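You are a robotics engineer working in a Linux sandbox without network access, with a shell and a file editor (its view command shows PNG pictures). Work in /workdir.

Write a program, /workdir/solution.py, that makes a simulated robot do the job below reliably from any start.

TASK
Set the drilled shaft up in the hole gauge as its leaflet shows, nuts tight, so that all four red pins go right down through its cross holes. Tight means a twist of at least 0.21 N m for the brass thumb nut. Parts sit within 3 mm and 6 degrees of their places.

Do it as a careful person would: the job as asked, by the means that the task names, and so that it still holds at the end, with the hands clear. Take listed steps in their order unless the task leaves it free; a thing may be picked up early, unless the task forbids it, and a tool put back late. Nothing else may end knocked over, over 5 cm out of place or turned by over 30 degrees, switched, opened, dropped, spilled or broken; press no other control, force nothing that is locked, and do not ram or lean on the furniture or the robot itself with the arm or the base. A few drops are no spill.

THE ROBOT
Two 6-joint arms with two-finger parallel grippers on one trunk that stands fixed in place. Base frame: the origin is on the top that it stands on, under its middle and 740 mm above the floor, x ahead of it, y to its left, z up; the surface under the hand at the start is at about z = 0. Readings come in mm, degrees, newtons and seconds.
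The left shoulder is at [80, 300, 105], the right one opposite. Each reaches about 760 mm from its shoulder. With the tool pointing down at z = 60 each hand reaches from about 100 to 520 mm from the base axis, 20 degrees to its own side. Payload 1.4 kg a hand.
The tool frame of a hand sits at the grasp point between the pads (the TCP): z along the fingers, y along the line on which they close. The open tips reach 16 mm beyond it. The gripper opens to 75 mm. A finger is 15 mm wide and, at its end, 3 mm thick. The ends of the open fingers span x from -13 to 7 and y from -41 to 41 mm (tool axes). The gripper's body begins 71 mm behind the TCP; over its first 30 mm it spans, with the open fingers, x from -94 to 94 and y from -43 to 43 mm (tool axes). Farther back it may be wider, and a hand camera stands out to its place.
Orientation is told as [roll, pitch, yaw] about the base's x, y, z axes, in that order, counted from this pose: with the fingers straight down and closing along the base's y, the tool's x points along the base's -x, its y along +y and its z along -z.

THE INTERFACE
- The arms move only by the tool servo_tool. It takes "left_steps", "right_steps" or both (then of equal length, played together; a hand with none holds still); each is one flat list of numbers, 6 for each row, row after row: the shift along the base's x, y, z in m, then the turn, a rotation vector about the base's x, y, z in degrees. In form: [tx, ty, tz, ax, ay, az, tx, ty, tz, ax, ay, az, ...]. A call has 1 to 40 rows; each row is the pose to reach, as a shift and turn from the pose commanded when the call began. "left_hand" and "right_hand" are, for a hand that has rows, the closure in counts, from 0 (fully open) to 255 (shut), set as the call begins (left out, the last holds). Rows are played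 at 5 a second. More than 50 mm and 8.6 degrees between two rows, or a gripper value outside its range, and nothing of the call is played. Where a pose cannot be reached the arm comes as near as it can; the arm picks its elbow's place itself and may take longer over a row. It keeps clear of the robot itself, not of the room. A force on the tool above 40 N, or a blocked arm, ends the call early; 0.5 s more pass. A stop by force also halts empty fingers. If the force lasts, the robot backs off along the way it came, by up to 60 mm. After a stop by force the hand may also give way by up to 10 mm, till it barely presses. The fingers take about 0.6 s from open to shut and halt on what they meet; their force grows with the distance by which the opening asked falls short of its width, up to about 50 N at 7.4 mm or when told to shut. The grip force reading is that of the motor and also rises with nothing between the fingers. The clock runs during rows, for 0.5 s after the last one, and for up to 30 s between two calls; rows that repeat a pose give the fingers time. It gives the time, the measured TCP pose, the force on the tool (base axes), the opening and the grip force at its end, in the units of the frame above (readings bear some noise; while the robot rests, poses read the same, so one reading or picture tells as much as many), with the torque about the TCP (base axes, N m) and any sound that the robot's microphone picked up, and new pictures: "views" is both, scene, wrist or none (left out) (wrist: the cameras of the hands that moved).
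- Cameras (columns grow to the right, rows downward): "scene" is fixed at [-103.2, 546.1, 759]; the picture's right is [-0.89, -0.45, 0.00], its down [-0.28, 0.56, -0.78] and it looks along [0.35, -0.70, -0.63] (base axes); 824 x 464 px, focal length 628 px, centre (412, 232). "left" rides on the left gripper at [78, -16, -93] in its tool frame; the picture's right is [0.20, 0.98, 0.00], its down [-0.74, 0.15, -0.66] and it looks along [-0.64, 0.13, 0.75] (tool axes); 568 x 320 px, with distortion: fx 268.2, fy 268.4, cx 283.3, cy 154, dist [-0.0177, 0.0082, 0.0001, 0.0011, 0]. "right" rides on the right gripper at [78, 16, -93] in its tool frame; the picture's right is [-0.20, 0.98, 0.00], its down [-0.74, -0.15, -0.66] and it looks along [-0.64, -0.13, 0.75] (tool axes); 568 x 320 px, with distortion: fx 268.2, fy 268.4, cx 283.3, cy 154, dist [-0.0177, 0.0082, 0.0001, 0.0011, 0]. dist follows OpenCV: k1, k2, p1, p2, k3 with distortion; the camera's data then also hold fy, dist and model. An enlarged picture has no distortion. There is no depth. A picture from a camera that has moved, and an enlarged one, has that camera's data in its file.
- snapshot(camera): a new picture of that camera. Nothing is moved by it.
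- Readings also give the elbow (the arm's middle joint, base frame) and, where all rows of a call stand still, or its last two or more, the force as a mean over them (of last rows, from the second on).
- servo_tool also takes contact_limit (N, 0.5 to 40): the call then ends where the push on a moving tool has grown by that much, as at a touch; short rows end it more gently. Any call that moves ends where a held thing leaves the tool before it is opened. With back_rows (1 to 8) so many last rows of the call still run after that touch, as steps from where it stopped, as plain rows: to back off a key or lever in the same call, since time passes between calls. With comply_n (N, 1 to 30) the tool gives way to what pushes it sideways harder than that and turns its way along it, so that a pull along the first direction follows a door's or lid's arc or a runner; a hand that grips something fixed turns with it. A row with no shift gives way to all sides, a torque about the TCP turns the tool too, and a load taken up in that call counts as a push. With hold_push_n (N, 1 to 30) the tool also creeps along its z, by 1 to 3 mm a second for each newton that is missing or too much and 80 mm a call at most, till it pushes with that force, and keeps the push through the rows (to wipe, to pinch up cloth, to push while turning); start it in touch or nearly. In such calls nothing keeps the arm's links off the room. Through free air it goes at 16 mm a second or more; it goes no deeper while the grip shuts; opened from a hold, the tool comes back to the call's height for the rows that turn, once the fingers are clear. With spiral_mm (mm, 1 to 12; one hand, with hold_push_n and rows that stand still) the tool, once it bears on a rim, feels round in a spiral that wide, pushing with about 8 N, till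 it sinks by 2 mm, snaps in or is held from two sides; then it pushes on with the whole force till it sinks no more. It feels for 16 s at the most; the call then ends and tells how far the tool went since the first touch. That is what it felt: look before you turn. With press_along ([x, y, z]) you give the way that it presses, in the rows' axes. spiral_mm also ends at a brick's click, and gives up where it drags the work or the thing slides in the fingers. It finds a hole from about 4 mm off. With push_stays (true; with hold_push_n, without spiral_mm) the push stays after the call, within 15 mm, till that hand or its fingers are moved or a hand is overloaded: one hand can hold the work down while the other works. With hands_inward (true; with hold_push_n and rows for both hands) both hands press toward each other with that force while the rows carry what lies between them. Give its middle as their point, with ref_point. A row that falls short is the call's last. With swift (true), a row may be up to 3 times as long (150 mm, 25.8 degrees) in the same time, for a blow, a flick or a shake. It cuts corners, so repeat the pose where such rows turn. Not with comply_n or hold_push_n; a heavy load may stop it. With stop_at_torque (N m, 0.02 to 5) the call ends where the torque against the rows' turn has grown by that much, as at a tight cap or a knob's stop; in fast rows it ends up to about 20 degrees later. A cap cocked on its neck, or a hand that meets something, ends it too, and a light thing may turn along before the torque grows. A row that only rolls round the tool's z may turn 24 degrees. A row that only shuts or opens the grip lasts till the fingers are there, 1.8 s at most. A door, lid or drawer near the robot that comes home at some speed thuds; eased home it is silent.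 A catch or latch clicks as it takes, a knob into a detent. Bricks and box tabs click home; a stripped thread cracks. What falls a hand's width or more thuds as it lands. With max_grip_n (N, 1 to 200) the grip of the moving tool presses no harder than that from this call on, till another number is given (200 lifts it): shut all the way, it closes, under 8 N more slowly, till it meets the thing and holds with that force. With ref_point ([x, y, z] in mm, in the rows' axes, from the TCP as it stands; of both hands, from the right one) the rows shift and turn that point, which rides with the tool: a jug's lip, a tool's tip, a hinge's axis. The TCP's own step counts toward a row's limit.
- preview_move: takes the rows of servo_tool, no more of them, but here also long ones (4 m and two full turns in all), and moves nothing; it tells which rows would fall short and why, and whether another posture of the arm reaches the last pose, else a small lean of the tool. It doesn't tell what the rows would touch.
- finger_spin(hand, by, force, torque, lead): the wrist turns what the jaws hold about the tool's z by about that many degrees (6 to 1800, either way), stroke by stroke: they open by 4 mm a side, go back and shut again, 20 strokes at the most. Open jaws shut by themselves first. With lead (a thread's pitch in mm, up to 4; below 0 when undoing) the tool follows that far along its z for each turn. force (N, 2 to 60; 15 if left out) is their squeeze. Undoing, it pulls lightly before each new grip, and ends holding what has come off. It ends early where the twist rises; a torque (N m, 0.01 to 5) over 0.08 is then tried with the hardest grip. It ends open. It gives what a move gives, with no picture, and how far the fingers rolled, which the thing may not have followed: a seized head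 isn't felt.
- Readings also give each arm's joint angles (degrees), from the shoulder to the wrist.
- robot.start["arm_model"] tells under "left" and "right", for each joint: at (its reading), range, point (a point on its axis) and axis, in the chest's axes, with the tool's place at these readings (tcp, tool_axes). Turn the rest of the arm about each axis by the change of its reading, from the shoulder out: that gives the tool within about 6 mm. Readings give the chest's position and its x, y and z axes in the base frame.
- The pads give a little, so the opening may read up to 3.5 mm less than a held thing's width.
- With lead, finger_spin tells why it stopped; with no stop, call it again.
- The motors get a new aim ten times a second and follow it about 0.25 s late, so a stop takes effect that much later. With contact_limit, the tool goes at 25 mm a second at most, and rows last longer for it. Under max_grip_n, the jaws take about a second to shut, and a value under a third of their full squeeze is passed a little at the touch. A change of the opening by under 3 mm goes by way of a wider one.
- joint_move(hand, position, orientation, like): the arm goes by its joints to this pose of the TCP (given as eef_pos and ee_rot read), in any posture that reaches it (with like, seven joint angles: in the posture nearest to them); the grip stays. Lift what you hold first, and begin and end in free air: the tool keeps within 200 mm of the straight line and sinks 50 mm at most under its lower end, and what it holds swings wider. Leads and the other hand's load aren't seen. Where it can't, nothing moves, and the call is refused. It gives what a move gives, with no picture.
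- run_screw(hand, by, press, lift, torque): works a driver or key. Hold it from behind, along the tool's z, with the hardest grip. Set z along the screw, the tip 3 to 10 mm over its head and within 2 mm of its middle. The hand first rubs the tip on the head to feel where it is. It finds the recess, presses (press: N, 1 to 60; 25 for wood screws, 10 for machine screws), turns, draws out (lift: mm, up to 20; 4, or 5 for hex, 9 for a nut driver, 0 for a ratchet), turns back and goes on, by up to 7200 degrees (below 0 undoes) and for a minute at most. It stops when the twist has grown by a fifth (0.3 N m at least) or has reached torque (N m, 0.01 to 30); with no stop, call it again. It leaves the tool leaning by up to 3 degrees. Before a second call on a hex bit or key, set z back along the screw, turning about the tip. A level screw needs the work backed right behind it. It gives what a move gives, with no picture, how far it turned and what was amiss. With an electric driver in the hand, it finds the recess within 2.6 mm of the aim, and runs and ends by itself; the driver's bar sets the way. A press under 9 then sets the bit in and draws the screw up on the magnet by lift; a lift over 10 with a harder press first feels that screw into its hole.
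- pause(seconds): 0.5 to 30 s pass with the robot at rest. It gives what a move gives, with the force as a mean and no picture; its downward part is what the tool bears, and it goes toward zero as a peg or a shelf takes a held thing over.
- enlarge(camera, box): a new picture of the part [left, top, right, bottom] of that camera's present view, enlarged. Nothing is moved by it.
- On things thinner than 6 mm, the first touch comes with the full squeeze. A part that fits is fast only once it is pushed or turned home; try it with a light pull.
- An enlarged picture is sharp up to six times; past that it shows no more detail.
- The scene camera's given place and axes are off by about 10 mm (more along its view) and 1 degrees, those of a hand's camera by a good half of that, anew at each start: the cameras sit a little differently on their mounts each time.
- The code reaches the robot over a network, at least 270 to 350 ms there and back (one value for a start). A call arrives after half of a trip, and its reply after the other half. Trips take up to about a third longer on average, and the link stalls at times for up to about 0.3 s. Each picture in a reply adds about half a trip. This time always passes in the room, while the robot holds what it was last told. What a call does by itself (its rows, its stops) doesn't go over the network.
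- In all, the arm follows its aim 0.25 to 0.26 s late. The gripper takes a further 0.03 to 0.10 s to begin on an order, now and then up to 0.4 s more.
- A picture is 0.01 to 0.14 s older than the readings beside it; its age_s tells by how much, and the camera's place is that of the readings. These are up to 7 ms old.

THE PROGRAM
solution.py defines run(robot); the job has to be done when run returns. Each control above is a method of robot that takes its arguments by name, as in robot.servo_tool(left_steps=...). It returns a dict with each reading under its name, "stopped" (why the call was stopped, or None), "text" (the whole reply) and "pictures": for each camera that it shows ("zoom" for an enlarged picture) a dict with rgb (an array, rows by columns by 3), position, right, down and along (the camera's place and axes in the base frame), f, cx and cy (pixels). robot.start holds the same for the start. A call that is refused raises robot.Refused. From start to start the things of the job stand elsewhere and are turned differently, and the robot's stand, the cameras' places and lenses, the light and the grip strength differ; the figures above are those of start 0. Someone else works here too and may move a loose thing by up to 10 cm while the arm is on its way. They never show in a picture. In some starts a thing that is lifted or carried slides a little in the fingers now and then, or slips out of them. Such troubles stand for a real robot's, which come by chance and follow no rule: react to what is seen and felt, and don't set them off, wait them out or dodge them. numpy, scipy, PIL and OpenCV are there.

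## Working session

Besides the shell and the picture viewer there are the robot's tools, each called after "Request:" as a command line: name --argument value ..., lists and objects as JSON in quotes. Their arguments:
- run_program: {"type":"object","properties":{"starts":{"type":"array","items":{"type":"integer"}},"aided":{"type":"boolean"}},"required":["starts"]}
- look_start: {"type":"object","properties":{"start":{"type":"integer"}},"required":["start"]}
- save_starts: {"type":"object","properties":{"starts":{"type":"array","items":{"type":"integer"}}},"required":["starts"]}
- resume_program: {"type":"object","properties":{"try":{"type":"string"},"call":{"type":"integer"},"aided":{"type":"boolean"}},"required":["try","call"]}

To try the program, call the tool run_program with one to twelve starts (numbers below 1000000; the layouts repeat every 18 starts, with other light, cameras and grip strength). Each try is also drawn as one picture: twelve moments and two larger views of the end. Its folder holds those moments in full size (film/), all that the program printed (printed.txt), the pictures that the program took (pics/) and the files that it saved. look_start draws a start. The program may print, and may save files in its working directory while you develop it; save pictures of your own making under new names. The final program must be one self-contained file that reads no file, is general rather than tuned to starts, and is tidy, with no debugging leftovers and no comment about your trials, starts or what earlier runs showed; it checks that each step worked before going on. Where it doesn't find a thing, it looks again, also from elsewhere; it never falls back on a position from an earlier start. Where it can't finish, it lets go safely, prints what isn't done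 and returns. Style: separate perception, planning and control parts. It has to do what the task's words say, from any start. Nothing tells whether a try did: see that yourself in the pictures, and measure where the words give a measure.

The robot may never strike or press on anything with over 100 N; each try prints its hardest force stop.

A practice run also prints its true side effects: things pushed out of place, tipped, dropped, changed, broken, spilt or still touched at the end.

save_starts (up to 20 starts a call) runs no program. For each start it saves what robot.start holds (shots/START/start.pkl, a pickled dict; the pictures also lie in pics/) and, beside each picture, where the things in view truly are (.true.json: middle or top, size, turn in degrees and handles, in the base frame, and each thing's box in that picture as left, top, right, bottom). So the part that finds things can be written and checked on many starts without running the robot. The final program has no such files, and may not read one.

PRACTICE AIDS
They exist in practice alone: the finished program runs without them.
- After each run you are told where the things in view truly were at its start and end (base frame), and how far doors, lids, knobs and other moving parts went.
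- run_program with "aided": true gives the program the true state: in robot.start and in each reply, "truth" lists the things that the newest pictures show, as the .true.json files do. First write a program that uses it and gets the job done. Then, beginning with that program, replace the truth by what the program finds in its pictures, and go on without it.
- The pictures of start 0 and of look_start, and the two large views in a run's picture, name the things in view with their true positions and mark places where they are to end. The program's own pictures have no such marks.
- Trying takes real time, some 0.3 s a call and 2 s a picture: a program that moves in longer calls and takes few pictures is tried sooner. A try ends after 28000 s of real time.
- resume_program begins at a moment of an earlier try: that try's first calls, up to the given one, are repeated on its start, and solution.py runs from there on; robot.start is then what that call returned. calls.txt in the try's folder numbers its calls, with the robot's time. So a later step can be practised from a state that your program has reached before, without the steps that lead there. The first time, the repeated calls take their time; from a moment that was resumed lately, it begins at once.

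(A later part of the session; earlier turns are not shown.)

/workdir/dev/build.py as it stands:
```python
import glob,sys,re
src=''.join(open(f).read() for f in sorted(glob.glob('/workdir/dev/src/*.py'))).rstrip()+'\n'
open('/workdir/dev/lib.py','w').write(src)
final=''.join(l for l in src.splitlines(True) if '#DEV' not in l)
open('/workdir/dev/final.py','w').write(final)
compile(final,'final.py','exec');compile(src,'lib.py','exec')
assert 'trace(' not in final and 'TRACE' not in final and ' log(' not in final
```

Request:
run_program --starts '[113,114,115,116,117,118,119,120,121,127,128,126]'

```text
start 113: the program ran to its end; ended at 1590 s after 575 calls; force stops 0; side effects: none; picture: runs/034_start113/film.png
truly, at the start (base frame, mm): vee block middle [150.0, -221.0, 15.0], turned -21.0 degrees; vee block middle [298.0, -381.0, 15.0], turned 49.0 degrees; drilled shaft middle [384.0, 157.0, 21.0], turned -102.0 degrees; gauge bar middle [401.0, -139.0, 6.0], turned -89.0 degrees; check pin middle [98.0, 176.0, 7.0], turned -25.0 degrees; check pin middle [316.0, 233.0, 7.0], turned 163.0 degrees; check pin middle [239.0, 168.0, 30.0], turned 90.0 degrees; check pin middle [300.0, 145.0, 7.0], turned -45.0 degrees; brass thumb nut middle [333.0, -119.0, 8.0], turned -18.0 degrees; brass thumb nut middle [294.0, -242.0, 8.0], turned -18.0 degrees; long pillar middle [332.0, 306.0, 52.0], turned 90.0 degrees; roller shaft middle [332.0, 418.0, 75.0], turned 90.0 degrees; single shaft rest middle [384.0, 157.0, 12.0], turned -102.0 degrees; pin holder middle [261.0, 190.0, 18.0], turned -90.0 degrees; kitting board middle [242.0, 362.0, 17.0], turned -90.0 degrees; short sleeve middle [212.0, 418.0, 23.0], turned 90.0 degrees
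truly, at the end (base frame, mm): vee block middle [237.0, -71.0, 33.0], turned 90.0 degrees; vee block middle [236.0, 51.0, 33.0], turned 90.0 degrees; gauge bar middle [237.0, -10.0, 59.0], turned -90.0 degrees; check pin middle [237.0, 3.0, 60.0], turned 39.0 degrees; check pin middle [237.0, -23.0, 60.0], turned -142.0 degrees; check pin middle [237.0, 29.0, 60.0], turned -21.0 degrees; check pin middle [237.0, -50.0, 60.0], turned -135.0 degrees; brass thumb nut middle [236.0, -111.0, 73.0], turned -9.0 degrees; brass thumb nut middle [237.0, 91.0, 73.0], turned 12.0 degrees; roller shaft middle [332.0, 418.0, 75.0], turned 90.0 degrees; toothed pulley middle [272.0, 418.0, 15.0], turned 90.0 degrees; feed roller middle [212.0, 362.0, 19.0], turned 90.0 degrees; kitting board middle [242.0, 362.0, 17.0], turned -90.0 degrees; long pillar middle [332.0, 306.0, 52.0], turned 90.0 degrees; feed unit base middle [211.0, 560.0, 63.0], turned -90.0 degrees; top plate middle [331.0, 560.0, 5.0], turned -90.0 degrees
The shaft is set up, with all four pins down.
seated 10 clock 1590.1

start 114: the program ran to its end; ended at 1708 s after 577 calls; force stops 0; side effects: none; picture: runs/034_start114/film.png
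truly, at the start (base frame, mm): vee block middle [397.0, -338.0, 15.0], turned -69.0 degrees; vee block middle [242.0, -255.0, 15.0], turned -19.0 degrees; drilled shaft middle [415.0, 55.0, 21.0], turned -88.0 degrees; gauge bar middle [420.0, -175.0, 6.0], turned -90.0 degrees; check pin middle [127.0, 123.0, 7.0], turned -32.0 degrees; check pin middle [333.0, 162.0, 30.0], turned 90.0 degrees; check pin middle [289.0, 118.0, 30.0], turned 90.0 degrees; check pin middle [341.0, 88.0, 7.0], turned -78.0 degrees; brass thumb nut middle [368.0, -131.0, 8.0], turned 124.0 degrees; brass thumb nut middle [357.0, -231.0, 8.0], turned 162.0 degrees; long pillar middle [381.0, 256.0, 52.0], turned 90.0 degrees; roller shaft middle [381.0, 368.0, 75.0], turned 90.0 degrees; thumb nut middle [321.0, 256.0, 16.0], turned 90.0 degrees; toothed pulley middle [321.0, 368.0, 15.0], turned 90.0 degrees; kitting board middle [291.0, 312.0, 17.0], turned -90.0 degrees; feed roller middle [261.0, 312.0, 19.0], turned 90.0 degrees
truly, at the end (base frame, mm): vee block middle [287.0, 1.0, 33.0], turned 90.0 degrees; vee block middle [286.0, -121.0, 33.0], turned 90.0 degrees; gauge bar middle [287.0, -60.0, 59.0], turned -90.0 degrees; check pin middle [287.0, -73.0, 60.0], turned 77.0 degrees; check pin middle [287.0, -46.0, 60.0], turned -42.0 degrees; check pin middle [287.0, -99.0, 60.0], turned 11.0 degrees; check pin middle [287.0, -20.0, 60.0], turned 99.0 degrees; brass thumb nut middle [287.0, 41.0, 73.0], turned 146.0 degrees; brass thumb nut middle [287.0, -161.0, 73.0], turned -165.0 degrees; short sleeve middle [261.0, 368.0, 23.0], turned 90.0 degrees; roller shaft middle [381.0, 368.0, 75.0], turned 90.0 degrees; feed unit base middle [261.0, 510.0, 63.0], turned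 -90.0 degrees; toothed pulley middle [321.0, 368.0, 15.0], turned 90.0 degrees; bronze bush middle [201.0, 368.0, 17.0], turned 90.0 degrees; feed roller middle [261.0, 312.0, 19.0], turned 90.0 degrees; top plate middle [381.0, 510.0, 5.0], turned -90.0 degrees
Trying again: the fingers do not get round the pin
The shaft is set up, with all four pins down.
seated 10 clock 1708.1

start 115: the program ran to its end; ended at 1428 s after 531 calls; force stops 0; side effects: none; picture: runs/034_start115/film.png
truly, at the start (base frame, mm): vee block middle [149.0, -5.0, 15.0], turned 3.0 degrees; vee block middle [342.0, -423.0, 15.0], turned -33.0 degrees; drilled shaft middle [439.0, 120.0, 21.0], turned -85.0 degrees; gauge bar middle [427.0, -182.0, 6.0], turned 102.0 degrees; check pin middle [183.0, 211.0, 30.0], turned 90.0 degrees; check pin middle [237.0, 181.0, 30.0], turned 82.0 degrees; check pin middle [178.0, 126.0, 30.0], turned 159.0 degrees; check pin middle [351.0, 143.0, 7.0], turned 31.0 degrees; brass thumb nut middle [300.0, -261.0, 8.0], turned 61.0 degrees; brass thumb nut middle [236.0, -337.0, 8.0], turned 77.0 degrees; long pillar middle [381.0, 256.0, 52.0], turned 90.0 degrees; roller shaft middle [382.0, 368.0, 75.0], turned 90.0 degrees; toothed pulley middle [321.0, 368.0, 15.0], turned 90.0 degrees; kitting board middle [291.0, 312.0, 17.0], turned -90.0 degrees; feed roller middle [261.0, 312.0, 19.0], turned 90.0 degrees; short sleeve middle [261.0, 368.0, 23.0], turned 90.0 degrees
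truly, at the end (base frame, mm): vee block middle [287.0, 1.0, 33.0], turned 90.0 degrees; vee block middle [286.0, -121.0, 33.0], turned 90.0 degrees; gauge bar middle [287.0, -60.0, 59.0], turned 90.0 degrees; check pin middle [287.0, -99.0, 60.0], turned -29.0 degrees; check pin middle [286.0, -21.0, 60.0], turned 177.0 degrees; check pin middle [287.0, -73.0, 60.0], turned 168.0 degrees; check pin middle [287.0, -47.0, 60.0], turned 84.0 degrees; brass thumb nut middle [286.0, 41.0, 73.0], turned 102.0 degrees; brass thumb nut middle [286.0, -161.0, 73.0], turned 115.0 degrees; feed unit base middle [261.0, 510.0, 63.0], turned -90.0 degrees; short sleeve middle [261.0, 368.0, 23.0], turned 90.0 degrees; roller shaft middle [382.0, 368.0, 75.0], turned 90.0 degrees; toothed pulley middle [321.0, 368.0, 15.0], turned 90.0 degrees; bronze bush middle [201.0, 368.0, 17.0], turned 90.0 degrees; top plate middle [381.0, 510.0, 5.0], turned -90.0 degrees; feed roller middle [261.0, 312.0, 19.0], turned 90.0 degrees
The shaft is set up, with all four pins down.
seated 10 clock 1427.9

start 116: the program ran to its end; ended at 1480 s after 571 calls; force stops 0; side effects: none; picture: runs/034_start116/film.png
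truly, at the start (base frame, mm): vee block middle [70.0, -491.0, 15.0], turned -106.0 degrees; vee block middle [192.0, -320.0, 15.0], turned 53.0 degrees; drilled shaft middle [431.0, -205.0, 21.0], turned -91.0 degrees; gauge bar middle [428.0, -544.0, 6.0], turned -83.0 degrees; check pin middle [136.0, -129.0, 7.0], turned 179.0 degrees; check pin middle [363.0, -150.0, 30.0], turned 83.0 degrees; check pin middle [314.0, -188.0, 30.0], turned 83.0 degrees; check pin middle [379.0, -205.0, 7.0], turned -21.0 degrees; brass thumb nut middle [357.0, -594.0, 8.0], turned 170.0 degrees; brass thumb nut middle [333.0, -655.0, 8.0], turned -130.0 degrees; roller shaft middle [382.0, 352.0, 75.0], turned 90.0 degrees; toothed pulley middle [322.0, 352.0, 15.0], turned 90.0 degrees; top plate middle [382.0, 210.0, 5.0], turned -90.0 degrees; single shaft rest middle [431.0, -205.0, 12.0], turned -90.0 degrees; hole gauge base middle [287.0, -360.0, 39.0], turned -90.0 degrees; short sleeve middle [262.0, 352.0, 23.0], turned 90.0 degrees
truly, at the end (base frame, mm): vee block middle [286.0, -299.0, 33.0], turned -90.0 degrees; vee block middle [286.0, -421.0, 33.0], turned -90.0 degrees; drilled shaft middle [286.0, -360.0, 44.0], turned 90.0 degrees; gauge bar middle [286.0, -360.0, 59.0], turned -90.0 degrees; check pin middle [287.0, -347.0, 60.0], turned 125.0 degrees; check pin middle [286.0, -373.0, 60.0], turned -31.0 degrees; check pin middle [286.0, -321.0, 60.0], turned -23.0 degrees; check pin middle [286.0, -399.0, 60.0], turned -154.0 degrees; brass thumb nut middle [286.0, -259.0, 73.0], turned -93.0 degrees; brass thumb nut middle [286.0, -461.0, 73.0], turned -100.0 degrees; feed roller middle [262.0, 408.0, 19.0], turned 90.0 degrees; thumb nut middle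 [322.0, 464.0, 16.0], turned 90.0 degrees; long pillar middle [382.0, 464.0, 52.0], turned 90.0 degrees; kitting board middle [292.0, 408.0, 17.0], turned -90.0 degrees; bronze bush middle [202.0, 464.0, 17.0], turned 90.0 degrees; feed roller middle [202.0, 408.0, 19.0], turned 90.0 degrees
The shaft is set up, with all four pins down.
seated 10 clock 1479.5

start 117: the program ran to its end; ended at 1309 s after 503 calls; force stops 0; side effects: none; picture: runs/034_start117/film.png
truly, at the start (base frame, mm): vee block middle [279.0, -271.0, 15.0], turned 31.0 degrees; vee block middle [160.0, -16.0, 15.0], turned 128.0 degrees; drilled shaft middle [399.0, 41.0, 21.0], turned -69.0 degrees; gauge bar middle [428.0, -210.0, 6.0], turned -90.0 degrees; check pin middle [151.0, 128.0, 7.0], turned 80.0 degrees; check pin middle [249.0, 144.0, 30.0], turned 89.0 degrees; check pin middle [204.0, 101.0, 30.0], turned 89.0 degrees; check pin middle [248.0, 100.0, 30.0], turned 89.0 degrees; brass thumb nut middle [361.0, -262.0, 8.0], turned 161.0 degrees; brass thumb nut middle [245.0, -389.0, 8.0], turned 60.0 degrees; long pillar middle [381.0, 256.0, 52.0], turned 90.0 degrees; roller shaft middle [382.0, 368.0, 75.0], turned 90.0 degrees; thumb nut middle [321.0, 256.0, 16.0], turned 90.0 degrees; toothed pulley middle [321.0, 368.0, 15.0], turned 90.0 degrees; kitting board middle [291.0, 312.0, 17.0], turned -90.0 degrees; feed roller middle [261.0, 312.0, 19.0], turned 90.0 degrees
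truly, at the end (base frame, mm): vee block middle [287.0, -121.0, 33.0], turned 90.0 degrees; vee block middle [286.0, 1.0, 33.0], turned 90.0 degrees; gauge bar middle [287.0, -60.0, 59.0], turned -90.0 degrees; check pin middle [287.0, -21.0, 60.0], turned -85.0 degrees; check pin middle [286.0, -99.0, 60.0], turned -170.0 degrees; check pin middle [287.0, -47.0, 60.0], turned -152.0 degrees; check pin middle [287.0, -73.0, 60.0], turned 59.0 degrees; brass thumb nut middle [286.0, 41.0, 73.0], turned -150.0 degrees; brass thumb nut middle [287.0, -161.0, 73.0], turned 123.0 degrees; feed unit base middle [262.0, 510.0, 63.0], turned -90.0 degrees; short sleeve middle [261.0, 368.0, 23.0], turned 90.0 degrees; roller shaft middle [382.0, 368.0, 75.0], turned 90.0 degrees; toothed pulley middle [321.0, 368.0, 15.0], turned 90.0 degrees; bronze bush middle [201.0, 368.0, 17.0], turned 90.0 degrees; top plate middle [382.0, 510.0, 5.0], turned -90.0 degrees; feed roller middle [261.0, 312.0, 19.0], turned 90.0 degrees
The shaft is set up, with all four pins down.
seated 10 clock 1308.5

start 118: the program ran to its end; ended at 1480 s after 561 calls; force stops 0; side effects: none; picture: runs/034_start118/film.png
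truly, at the start (base frame, mm): vee block middle [279.0, -306.0, 15.0], turned -49.0 degrees; drilled shaft middle [415.0, 121.0, 21.0], turned -85.0 degrees; gauge bar middle [422.0, -131.0, 6.0], turned -96.0 degrees; check pin middle [117.0, 87.0, 7.0], turned -150.0 degrees; check pin middle [361.0, 234.0, 7.0], turned -172.0 degrees; check pin middle [280.0, 191.0, 30.0], turned 86.0 degrees; check pin middle [324.0, 188.0, 30.0], turned 86.0 degrees; brass thumb nut middle [268.0, -202.0, 8.0], turned -88.0 degrees; brass thumb nut middle [342.0, -257.0, 8.0], turned 89.0 degrees; long pillar middle [382.0, 306.0, 52.0], turned 90.0 degrees; thumb nut middle [322.0, 306.0, 16.0], turned 90.0 degrees; roller shaft middle [382.0, 418.0, 75.0], turned 90.0 degrees; pin holder middle [304.0, 211.0, 18.0], turned -94.0 degrees; kitting board middle [292.0, 362.0, 17.0], turned -90.0 degrees; toothed pulley middle [322.0, 418.0, 15.0], turned 90.0 degrees; feed roller middle [262.0, 362.0, 19.0], turned 90.0 degrees
truly, at the end (base frame, mm): vee block middle [288.0, -76.0, 33.0], turned 91.0 degrees; vee block middle [286.0, 46.0, 33.0], turned 91.0 degrees; gauge bar middle [287.0, -15.0, 59.0], turned -89.0 degrees; check pin middle [287.0, -28.0, 60.0], turned 109.0 degrees; check pin middle [287.0, -2.0, 60.0], turned 82.0 degrees; check pin middle [287.0, -54.0, 60.0], turned -64.0 degrees; check pin middle [286.0, 24.0, 60.0], turned 11.0 degrees; brass thumb nut middle [289.0, -116.0, 73.0], turned -56.0 degrees; brass thumb nut middle [285.0, 86.0, 73.0], turned 124.0 degrees; roller shaft middle [382.0, 418.0, 75.0], turned 90.0 degrees; short sleeve middle [262.0, 418.0, 23.0], turned 90.0 degrees; toothed pulley middle [322.0, 418.0, 15.0], turned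 90.0 degrees; bronze bush middle [202.0, 418.0, 17.0], turned 90.0 degrees; feed roller middle [262.0, 362.0, 19.0], turned 90.0 degrees; feed unit base middle [261.0, 560.0, 63.0], turned -90.0 degrees; kitting board middle [292.0, 362.0, 17.0], turned -90.0 degrees
The shaft is set up, with all four pins down.
seated 10 clock 1480.0

start 119: the program ran to its end; ended at 1641 s after 635 calls; force stops 0; side effects: none; picture: runs/034_start119/film.png
truly, at the start (base frame, mm): vee block middle [159.0, -168.0, 15.0], turned -79.0 degrees; vee block middle [193.0, -325.0, 15.0], turned 65.0 degrees; drilled shaft middle [450.0, 94.0, 21.0], turned -89.0 degrees; gauge bar middle [434.0, -146.0, 6.0], turned 80.0 degrees; check pin middle [279.0, 176.0, 30.0], turned 63.0 degrees; check pin middle [318.0, 156.0, 30.0], turned 63.0 degrees; check pin middle [259.0, 137.0, 30.0], turned 63.0 degrees; check pin middle [383.0, 51.0, 7.0], turned 51.0 degrees; brass thumb nut middle [240.0, -221.0, 8.0], turned 164.0 degrees; brass thumb nut middle [310.0, -228.0, 8.0], turned 129.0 degrees; long pillar middle [382.0, 256.0, 52.0], turned 90.0 degrees; roller shaft middle [382.0, 368.0, 75.0], turned 90.0 degrees; toothed pulley middle [322.0, 368.0, 15.0], turned 90.0 degrees; kitting board middle [292.0, 312.0, 17.0], turned -90.0 degrees; feed roller middle [262.0, 312.0, 19.0], turned 90.0 degrees; short sleeve middle [262.0, 368.0, 23.0], turned 90.0 degrees
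truly, at the end (base frame, mm): vee block middle [287.0, 1.0, 33.0], turned -90.0 degrees; vee block middle [287.0, -121.0, 33.0], turned 90.0 degrees; gauge bar middle [287.0, -60.0, 59.0], turned 90.0 degrees; check pin middle [286.0, -73.0, 60.0], turned 5.0 degrees; check pin middle [286.0, -99.0, 60.0], turned -122.0 degrees; check pin middle [287.0, -21.0, 60.0], turned 142.0 degrees; check pin middle [287.0, -47.0, 60.0], turned 84.0 degrees; brass thumb nut middle [287.0, -161.0, 73.0], turned -86.0 degrees; brass thumb nut middle [287.0, 41.0, 73.0], turned -166.0 degrees; short sleeve middle [262.0, 368.0, 23.0], turned 90.0 degrees; toothed pulley middle [322.0, 368.0, 15.0], turned 90.0 degrees; top plate middle [381.0, 510.0, 5.0], turned -90.0 degrees; kitting board middle [292.0, 312.0, 17.0], turned -90.0 degrees; long pillar middle [382.0, 256.0, 52.0], turned 90.0 degrees; feed roller leaflet middle [570.0, 510.0, 133.0], turned -90.0 degrees; navy work shirt middle [111.0, -686.0, 18.0]
Trying again: the thumb nut 2 does not go into its seat
The shaft is set up, with all four pins down.
seated 10 clock 1640.9

start 120: the program ran to its end; ended at 1467 s after 535 calls; force stops 0; side effects: none; picture: runs/034_start120/film.png
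truly, at the start (base frame, mm): vee block middle [189.0, -52.0, 15.0], turned -35.0 degrees; drilled shaft middle [427.0, 120.0, 21.0], turned -91.0 degrees; gauge bar middle [421.0, -112.0, 6.0], turned -88.0 degrees; check pin middle [161.0, 227.0, 7.0], turned -25.0 degrees; check pin middle [352.0, 238.0, 30.0], turned 90.0 degrees; check pin middle [307.0, 194.0, 30.0], turned 90.0 degrees; check pin middle [359.0, 156.0, 7.0], turned -87.0 degrees; brass thumb nut middle [350.0, -234.0, 8.0], turned 46.0 degrees; brass thumb nut middle [335.0, -170.0, 8.0], turned -95.0 degrees; long pillar middle [382.0, 306.0, 52.0], turned 90.0 degrees; thumb nut middle [322.0, 306.0, 16.0], turned 90.0 degrees; roller shaft middle [382.0, 418.0, 75.0], turned 90.0 degrees; pin holder middle [330.0, 216.0, 18.0], turned -90.0 degrees; kitting board middle [292.0, 362.0, 17.0], turned -90.0 degrees; toothed pulley middle [322.0, 418.0, 15.0], turned 90.0 degrees; feed roller middle [262.0, 362.0, 19.0], turned 90.0 degrees
truly, at the end (base frame, mm): vee block middle [287.0, -71.0, 33.0], turned -90.0 degrees; vee block middle [287.0, 51.0, 33.0], turned 90.0 degrees; gauge bar middle [287.0, -10.0, 59.0], turned -90.0 degrees; check pin middle [287.0, 3.0, 60.0], turned 11.0 degrees; check pin middle [287.0, -23.0, 60.0], turned -30.0 degrees; check pin middle [287.0, 29.0, 60.0], turned 26.0 degrees; brass thumb nut middle [287.0, 91.0, 73.0], turned 91.0 degrees; brass thumb nut middle [286.0, -111.0, 73.0], turned 39.0 degrees; roller shaft middle [382.0, 418.0, 75.0], turned 90.0 degrees; short sleeve middle [262.0, 418.0, 23.0], turned 90.0 degrees; toothed pulley middle [322.0, 418.0, 15.0], turned 90.0 degrees; bronze bush middle [202.0, 418.0, 17.0], turned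 90.0 degrees; feed roller middle [262.0, 362.0, 19.0], turned 90.0 degrees; kitting board middle [292.0, 362.0, 17.0], turned -90.0 degrees; feed roller middle [202.0, 362.0, 19.0], turned 90.0 degrees; feed unit base middle [262.0, 560.0, 63.0], turned -90.0 degrees
Trying again: the right arm was stopped in row 9 (right hand): the held thing left the tool; the commanded pose is now the measured one
The shaft is set up, with all four pins down.
seated 10 clock 1467.0

start 121: the program ran to its end; ended at 1323 s after 520 calls; force stops 0; side effects: none; picture: runs/034_start121/film.png
truly, at the start (base frame, mm): vee block middle [95.0, -25.0, 15.0], turned 60.0 degrees; vee block middle [157.0, -149.0, 15.0], turned -89.0 degrees; drilled shaft middle [432.0, 100.0, 21.0], turned -95.0 degrees; gauge bar middle [424.0, -193.0, 6.0], turned -93.0 degrees; check pin middle [224.0, 113.0, 7.0], turned -86.0 degrees; check pin middle [316.0, 144.0, 30.0], turned 96.0 degrees; check pin middle [359.0, 148.0, 30.0], turned 96.0 degrees; brass thumb nut middle [254.0, -249.0, 8.0], turned -116.0 degrees; brass thumb nut middle [325.0, -288.0, 8.0], turned 12.0 degrees; long pillar middle [382.0, 256.0, 52.0], turned 90.0 degrees; roller shaft middle [382.0, 368.0, 75.0], turned 90.0 degrees; thumb nut middle [322.0, 256.0, 16.0], turned 90.0 degrees; toothed pulley middle [322.0, 368.0, 15.0], turned 90.0 degrees; kitting board middle [292.0, 312.0, 17.0], turned -90.0 degrees; feed roller middle [262.0, 312.0, 19.0], turned 90.0 degrees; pin holder middle [335.0, 168.0, 18.0], turned -84.0 degrees
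truly, at the end (base frame, mm): vee block middle [286.0, 1.0, 33.0], turned 90.0 degrees; vee block middle [286.0, -121.0, 33.0], turned -90.0 degrees; gauge bar middle [286.0, -60.0, 59.0], turned -90.0 degrees; check pin middle [287.0, -99.0, 60.0], turned 90.0 degrees; check pin middle [286.0, -21.0, 60.0], turned 140.0 degrees; check pin middle [286.0, -73.0, 60.0], turned -84.0 degrees; check pin middle [286.0, -47.0, 60.0], turned 35.0 degrees; brass thumb nut middle [286.0, -161.0, 73.0], turned -83.0 degrees; brass thumb nut middle [286.0, 41.0, 73.0], turned 60.0 degrees; feed unit base middle [261.0, 510.0, 63.0], turned -90.0 degrees; roller shaft middle [382.0, 368.0, 75.0], turned 90.0 degrees; short sleeve middle [262.0, 368.0, 23.0], turned 90.0 degrees; toothed pulley middle [322.0, 368.0, 15.0], turned 90.0 degrees; bronze bush middle [202.0, 368.0, 17.0], turned 90.0 degrees; top plate middle [381.0, 510.0, 5.0], turned -90.0 degrees; feed roller middle [262.0, 312.0, 19.0], turned 90.0 degrees
The shaft is set up, with all four pins down.
seated 10 clock 1323.0

start 127: the program ran to its end; ended at 1516 s after 563 calls; force stops 0; side effects: none; picture: runs/034_start127/film.png
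truly, at the start (base frame, mm): vee block middle [245.0, -375.0, 15.0], turned 54.0 degrees; vee block middle [161.0, -71.0, 15.0], turned 151.0 degrees; drilled shaft middle [421.0, 4.0, 21.0], turned -111.0 degrees; gauge bar middle [411.0, -346.0, 6.0], turned -107.0 degrees; check pin middle [168.0, 79.0, 7.0], turned -93.0 degrees; check pin middle [336.0, 107.0, 30.0], turned 95.0 degrees; check pin middle [173.0, 30.0, 7.0], turned 37.0 degrees; check pin middle [339.0, 63.0, 30.0], turned 95.0 degrees; brass thumb nut middle [286.0, -317.0, 8.0], turned -164.0 degrees; brass thumb nut middle [182.0, -400.0, 8.0], turned -101.0 degrees; roller shaft middle [382.0, 318.0, 75.0], turned 90.0 degrees; long pillar middle [382.0, 206.0, 52.0], turned 90.0 degrees; toothed pulley middle [322.0, 318.0, 15.0], turned 90.0 degrees; thumb nut middle [322.0, 206.0, 16.0], turned 90.0 degrees; kitting board middle [292.0, 262.0, 17.0], turned -90.0 degrees; short sleeve middle [262.0, 318.0, 23.0], turned 90.0 degrees
truly, at the end (base frame, mm): vee block middle [286.0, -49.0, 33.0], turned 90.0 degrees; vee block middle [286.0, -171.0, 33.0], turned -90.0 degrees; drilled shaft middle [286.0, -110.0, 44.0], turned -90.0 degrees; gauge bar middle [286.0, -110.0, 59.0], turned -90.0 degrees; check pin middle [287.0, -97.0, 60.0], turned 84.0 degrees; check pin middle [286.0, -71.0, 60.0], turned -176.0 degrees; brass thumb nut middle [287.0, -9.0, 73.0], turned 35.0 degrees; feed unit base middle [261.0, 460.0, 63.0], turned -90.0 degrees; roller shaft middle [382.0, 318.0, 75.0], turned 90.0 degrees; short sleeve middle [262.0, 318.0, 23.0], turned 90.0 degrees; top plate middle [381.0, 460.0, 5.0], turned -90.0 degrees; toothed pulley middle [322.0, 318.0, 15.0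], turned 90.0 degrees; bronze bush middle [202.0, 318.0, 17.0], turned 90.0 degrees; roller shaft middle [382.0, 602.0, 75.0], turned 90.0 degrees; short sleeve middle [262.0, 602.0, 23.0], turned 90.0 degrees; toothed pulley middle [322.0, 602.0, 15.0], turned 90.0 degrees
Trying again: the right arm was stopped in row 17 (right hand): the held thing left the tool; the commanded pose is now the measured one
The shaft is set up, with all four pins down.
seated 10 clock 1515.5

start 128: the program ran to its end; ended at 2482 s after 812 calls; force stops 0; side effects: none; picture: runs/034_start128/film.png
truly, at the start (base frame, mm): vee block middle [167.0, 57.0, 15.0], turned 70.0 degrees; vee block middle [193.0, -267.0, 15.0], turned 148.0 degrees; drilled shaft middle [433.0, 120.0, 21.0], turned -74.0 degrees; gauge bar middle [444.0, -255.0, 6.0], turned 96.0 degrees; check pin middle [256.0, 187.0, 7.0], turned 150.0 degrees; check pin middle [345.0, 204.0, 7.0], turned 113.0 degrees; check pin middle [205.0, 108.0, 7.0], turned 117.0 degrees; check pin middle [318.0, 90.0, 7.0], turned -80.0 degrees; brass thumb nut middle [345.0, -281.0, 8.0], turned 72.0 degrees; brass thumb nut middle [372.0, -189.0, 8.0], turned 44.0 degrees; long pillar middle [382.0, 256.0, 52.0], turned 90.0 degrees; roller shaft middle [382.0, 368.0, 75.0], turned 90.0 degrees; thumb nut middle [322.0, 256.0, 16.0], turned 90.0 degrees; toothed pulley middle [322.0, 368.0, 15.0], turned 90.0 degrees; kitting board middle [292.0, 312.0, 17.0], turned -90.0 degrees; feed roller middle [262.0, 312.0, 19.0], turned 90.0 degrees
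truly, at the end (base frame, mm): vee block middle [286.0, 1.0, 33.0], turned 90.0 degrees; vee block middle [286.0, -121.0, 33.0], turned -90.0 degrees; gauge bar middle [286.0, -60.0, 59.0], turned -90.0 degrees; check pin middle [286.0, -47.0, 60.0], turned 106.0 degrees; check pin middle [286.0, -21.0, 60.0], turned 62.0 degrees; check pin middle [286.0, -100.0, 60.0], turned 90.0 degrees; check pin middle [287.0, -73.0, 60.0], turned 85.0 degrees; brass thumb nut middle [286.0, 41.0, 73.0], turned 140.0 degrees; brass thumb nut middle [286.0, -161.0, 73.0], turned 77.0 degrees; roller shaft middle [382.0, 368.0, 75.0], turned 90.0 degrees; feed unit base middle [261.0, 510.0, 63.0], turned -90.0 degrees; short sleeve middle [262.0, 368.0, 23.0], turned 90.0 degrees; toothed pulley middle [322.0, 368.0, 15.0], turned 90.0 degrees; bronze bush middle [202.0, 368.0, 17.0], turned 90.0 degrees; top plate middle [381.0, 510.0, 5.0], turned -90.0 degrees; feed roller middle [262.0, 312.0, 19.0], turned 90.0 degrees
Trying again: the right arm was stopped in row 11 (right hand): the held thing left the tool; the commanded pose is now the measured one
The shaft is set up, with all four pins down.
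seated 10 clock 2481.4

start 126: the program ran to its end; ended at 1511 s after 554 calls; force stops 0; side effects: none; picture: runs/034_start126/film.png
truly, at the start (base frame, mm): vee block middle [157.0, -589.0, 15.0], turned -4.0 degrees; vee block middle [190.0, -242.0, 15.0], turned -93.0 degrees; drilled shaft middle [424.0, -240.0, 21.0], turned -82.0 degrees; gauge bar middle [404.0, -483.0, 6.0], turned -99.0 degrees; check pin middle [372.0, -124.0, 7.0], turned -177.0 degrees; check pin middle [276.0, -177.0, 30.0], turned 96.0 degrees; check pin middle [372.0, -155.0, 7.0], turned 88.0 degrees; brass thumb nut middle [296.0, -565.0, 8.0], turned 57.0 degrees; brass thumb nut middle [350.0, -641.0, 8.0], turned 47.0 degrees; roller shaft middle [382.0, 352.0, 75.0], turned 90.0 degrees; single shaft rest middle [424.0, -240.0, 12.0], turned -82.0 degrees; toothed pulley middle [322.0, 352.0, 15.0], turned 90.0 degrees; top plate middle [382.0, 210.0, 5.0], turned -90.0 degrees; hole gauge base middle [287.0, -360.0, 39.0], turned -90.0 degrees; short sleeve middle [262.0, 352.0, 23.0], turned 90.0 degrees; long pillar middle [382.0, 464.0, 52.0], turned 90.0 degrees
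truly, at the end (base frame, mm): vee block middle [287.0, -421.0, 33.0], turned -90.0 degrees; vee block middle [286.0, -299.0, 33.0], turned -90.0 degrees; drilled shaft middle [287.0, -360.0, 44.0], turned 90.0 degrees; gauge bar middle [287.0, -360.0, 59.0], turned -90.0 degrees; check pin middle [287.0, -399.0, 60.0], turned 119.0 degrees; check pin middle [287.0, -321.0, 60.0], turned 53.0 degrees; check pin middle [287.0, -373.0, 60.0], turned -31.0 degrees; check pin middle [287.0, -347.0, 60.0], turned 179.0 degrees; brass thumb nut middle [286.0, -259.0, 73.0], turned 151.0 degrees; brass thumb nut middle [287.0, -461.0, 73.0], turned -85.0 degrees; feed roller middle [262.0, 408.0, 19.0], turned 90.0 degrees; thumb nut middle [322.0, 464.0, 16.0], turned 90.0 degrees; long pillar middle [382.0, 464.0, 52.0], turned 90.0 degrees; bronze bush middle [202.0, 464.0, 17.0], turned 90.0 degrees; kitting board middle [292.0, 408.0, 17.0], turned -90.0 degrees; feed roller middle [202.0, 408.0, 19.0], turned 90.0 degrees
The shaft is set up, with all four pins down.
seated 10 clock 1510.7
```

```bash
cd /workdir; ls; ls dev dev/src; wc -l dev/src/*.py; ls runs | tail -30
```

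```text
dev
pics
runs
shots
solution.py
start0
dev:
__pycache__
baseobs.pkl
build.py
carries.pkl
dbg.py
e1.py
e2.py
e3.py
e4.py
e5.py
ed.py
exp.py
f.sh
final.py
finger.pkl
finger2.pkl
flip.pkl
harness.py
kin.py
kin0.py
lg.sh
lib.py
mont.py
self.pkl
self3.pkl
self6.pkl
sol.sh
src
src_013
src_015
src_017
src_027
src_032
t_a.py
t_arm.py
t_arm2.py
t_b.py
t_base.py
t_c.py
t_col.py
t_det.py
t_finger.py
t_finger0.py
t_finger2.py
t_flip.py
t_g.py
t_h.py
t_h2.py
t_j.py
t_mc.py
t_p2.py
t_p3.py
t_p4.py
t_parts.py
t_plan.py
t_q.py
t_r.py
t_r2.py
t_r3.py
t_self.py
t_self2.py
t_self3.py
t_self4.py
t_self5.py
t_self6.py
t_self7.py
t_show.py
tmp_ed.py
truth.py
vw.py

dev/src:
00_head.py
10_geometry.py
20_shape.py
25_hand.py
30_parts.py
40_bench.py
50_routes.py
55_plan.py
60_control.py
70_job.py
    21 dev/src/00_head.py
   158 dev/src/10_geometry.py
   330 dev/src/20_shape.py
   155 dev/src/25_hand.py
   190 dev/src/30_parts.py
   483 dev/src/40_bench.py
   213 dev/src/50_routes.py
   278 dev/src/55_plan.py
   167 dev/src/60_control.py
   530 dev/src/70_job.py
  2525 total
032_start74
032_start76
032_start77
032_start78
032_start80
032_start92
033_start102
033_start103
033_start104
033_start105
033_start106
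033_start107
033_start108
033_start109
033_start110
033_start111
033_start112
033_start78
034_start113
034_start114
034_start115
034_start116
034_start117
034_start118
034_start119
034_start120
034_start121
034_start126
034_start127
034_start128
```

```bash
cd /workdir/dev; python3 build.py; wc -l final.py; cat src/60_control.py
```

```text
2495 final.py


# ======================================================================================
# Control: one arm
# ======================================================================================

# The angle by which friction lets each joint rest off its command; the signs keep the TCP quiet.
SLACK = np.array([0.35, 0.7, -0.8, 0.5, 0.55, 0.4])
GRIP_FORCE = 60


class Trouble(Exception):
    """A step did not go as planned."""


class Deadlock(Exception):
    """Nothing more can be done for the job."""


class Stopped(Trouble):
    """The robot ended a move early."""


class Arm:
    """Moves one arm by motor angles, and shakes its joints free of friction where it must be exact."""

    def __init__(self, robot, side):
        self.robot, self.side, self.model = robot, side, ArmModel(side)
        self.cast = Picture(robot.start["pictures"][side]).colour_cast()
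        self._take(robot.start)
        self.command = self.read
        self.lead = np.zeros(3)     # by which the robot's own aim lies beyond command, to make up for sag
        self.astray = False         # whether the last long move ended far from its goal
        self.load = None            # pose of the held thing in the tool's frame

    def _take(self, reply):
        self.reply = reply
        angles = Rotation.from_euler("xyz", reply[self.side + "_ee_rot"], degrees=True)
        self.read = pose(reply[self.side + "_eef_pos"], angles.as_matrix() @ DOWN)
        self.joints = np.array(reply[self.side + "_joint angles"], float)[[0, 1, 3, 4, 5, 6]]
        exact = solve_joints(self.side, self.read)
        if exact is not None and np.abs(exact - self.joints).max() < 0.3:
            self.joints = exact
        self.opening = reply[self.side + "_gripper_width"]

    @property
    def tool(self):
        return self.model.tool(self.joints)

    @property
    def aim(self):
        """The commanded motor angles, kept off the ends of their ranges."""
        joints = solve_joints(self.side, self.command)
        return within_range(self.joints if joints is None else joints)

    def reach(self, tool):
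        joints = leaning(self.model, tool)
        if joints is None:
            raise Trouble("the %s arm cannot reach %s" % (self.side, tool[:3, 3].round()))
        return joints

    def play(self, postures, opening=None, look=False, **options):
        """Plays one row for each posture."""
        if opening is not None:
            options[self.side + "_hand"] = int(np.clip(round((75.2 - opening) / 0.2955), 0, 255))
        for first in range(0, len(postures), 40):
            tools = [tool_pose(self.side, joints) for joints in postures[first:first + 40]]
            rows = [np.r_[(tool - self.command)[:3, 3] / 1000, turn_vector(tool[:3, :3] @ self.command[:3, :3].T)]
                    for tool in tools]
            if look and first + 40 >= len(postures):
                options["views"] = "wrist"
            try:
                self._take(self.robot.servo_tool(**{self.side + "_steps": np.ravel(rows).tolist()}, **options))
            except self.robot.Refused as refusal:
                raise Trouble("a move was refused: %s" % refusal) from refusal
            self.command = tools[-1]
            shortfall = "".join(str(note) for key, note in self.reply.items() if "out of reach" in key)
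            if shortfall or self.reply["stopped"]:
                self.resume(shortfall)
            trace('play', self, len(rows), options)  #DEV
            if self.reply["stopped"]:
                raise Stopped("the %s arm was %s" % (self.side, self.reply["stopped"]))
            if shortfall:
                trace('short', shortfall, self.joints)  #DEV
                raise Trouble("the %s arm fell short of a pose" % self.side)

    def resume(self, shortfall=""):
        """Takes the command to be where the arm stands, but for a joint that the robot has sent to its end."""
        joints = self.joints.copy()
        for number in re.findall(r"joint ([1-6]) at its end", shortfall):
            k = int(number) - 1
            joints[k] = min(JOINT_LOW[k], JOINT_HIGH[k], key=lambda end: abs(end - joints[k]))
        self.command = tool_pose(self.side, joints) @ inverse(tool_pose(self.side, self.joints)) @ self.read
        self.lead = np.zeros(3)

    def timed(self, leg, pace):
        """Postures along a leg, at most pace mm apart, that begin and end gently."""
        dense = np.vstack([np.linspace(a, b, 4)[:-1] for a, b in zip(leg, leg[1:])] + [leg[-1]])
        tools = [tool_pose(self.side, joints) for joints in dense]
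        moves = [as_move(inverse(a) @ b) for a, b in zip(tools, tools[1:])]
        effort = np.r_[0, np.cumsum([max(norm(m[:3]) / pace, norm(m[3:]) / 7.5) + 1e-6 for m in moves])]
        count = int(1.3 * effort[-1]) + 1
        shares = np.arange(1, count + 1) / count
        eased = effort[-1] * (shares - 0.3 * np.sin(2 * np.pi * shares) / (2 * np.pi))
        return list(np.column_stack([np.interp(eased, effort, column) for column in dense.T]))

    def follow(self, legs, pace=40, **options):
        """Moves through free air; an arm that twice ends far off has its command elsewhere than it is thought to be."""
        legs = [[self.aim] + list(legs[0])] + list(legs[1:])
        postures = [joints for leg in legs for joints in self.timed(leg, pace)]
        self.play(postures + postures[-1:] * 2, **options)
        before, self.astray = self.astray, norm(self.read[:3, 3] - self.command[:3, 3]) > 18
        if self.astray:
            if before:
                self.resume()
            raise Trouble("the %s arm did not get where it was sent" % self.side)

    def glide(self, tool, pace=2.0, strength=1.3, fade=4, **options):
        """Goes straight to a tool pose, pace mm a row, with a shaking that then fades."""
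        start = self.model.tool(self.aim)
        change = as_move(inverse(start) @ tool)
        count = 1 + int(max(norm(change[:3]) / pace, norm(change[3:]) / 2))
        postures = [self.reach(blend(start, tool, (i + 1) / count)) for i in range(count)]
        strengths = np.r_[[strength] * count, np.linspace(strength, 0.8, fade), 0]
        postures += postures[-1:] * (fade + 1)
        signs = (-1) ** np.arange(len(postures))[::-1]
        self.play(list(postures + np.outer(signs * strengths, SLACK)), **options)

    def settle(self, tool, pace=4.0, **options):
        """Comes to rest exactly at a tool pose in free air, and takes what is left over into account."""
        self.glide(tool, pace, 2.2, 9, **options)
        lead = self.lead + 0.7 * (self.command[:3, 3] - self.read[:3, 3])
        if norm(lead) < 8:
            self.command, self.lead = blend(self.command, self.read, 0.7), lead

    def stir(self, tool, radius):
        """Goes round a tool pose in a level spiral, out and in again, with shaking."""
        shares = np.linspace(0, 1, 24)
        postures = [self.reach(shifted(tool, rot_z(900 * share) @ X * radius * np.sin(np.pi * share)))
                    for share in shares]
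        self.play(list(postures + np.outer(1.3 * (-1) ** np.arange(len(shares)), SLACK)))

    def draw_away(self, tool, *manner, **options):
        """Glides toward a tool pose as far as the arm reaches."""
        start = self.model.tool(self.aim)
        for share in (1, 0.7, 0.4):
            if straight(self.model, start, blend(start, tool, share), 2):
                return self.glide(blend(start, tool, share), *manner, **options)

    def back_off(self, **options):
        self.draw_away(self.model.tool(self.aim) @ pose(-STAND_OFF * Z), 6, 1.0, 1, **options)

    def rise(self, height, **options):
        self.draw_away(shifted(self.model.tool(self.aim), height * Z), 4, **options)

    def grip(self, opening):
        self.play([self.aim] * 3, opening=opening, max_grip_n=GRIP_FORCE)

    def view(self):
        """What the hand's camera shows now."""
        def enlarge(box):
            return Picture(self.robot.enlarge(camera=self.side, box=box)["pictures"]["zoom"], self.cast)

        pictures = self.reply.get("pictures") or {}
        if self.side not in pictures:
            pictures = self.robot.snapshot(camera=self.side)["pictures"]
        return View(Picture(pictures[self.side], self.cast), self.model, self.joints, self.opening, enlarge)
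```

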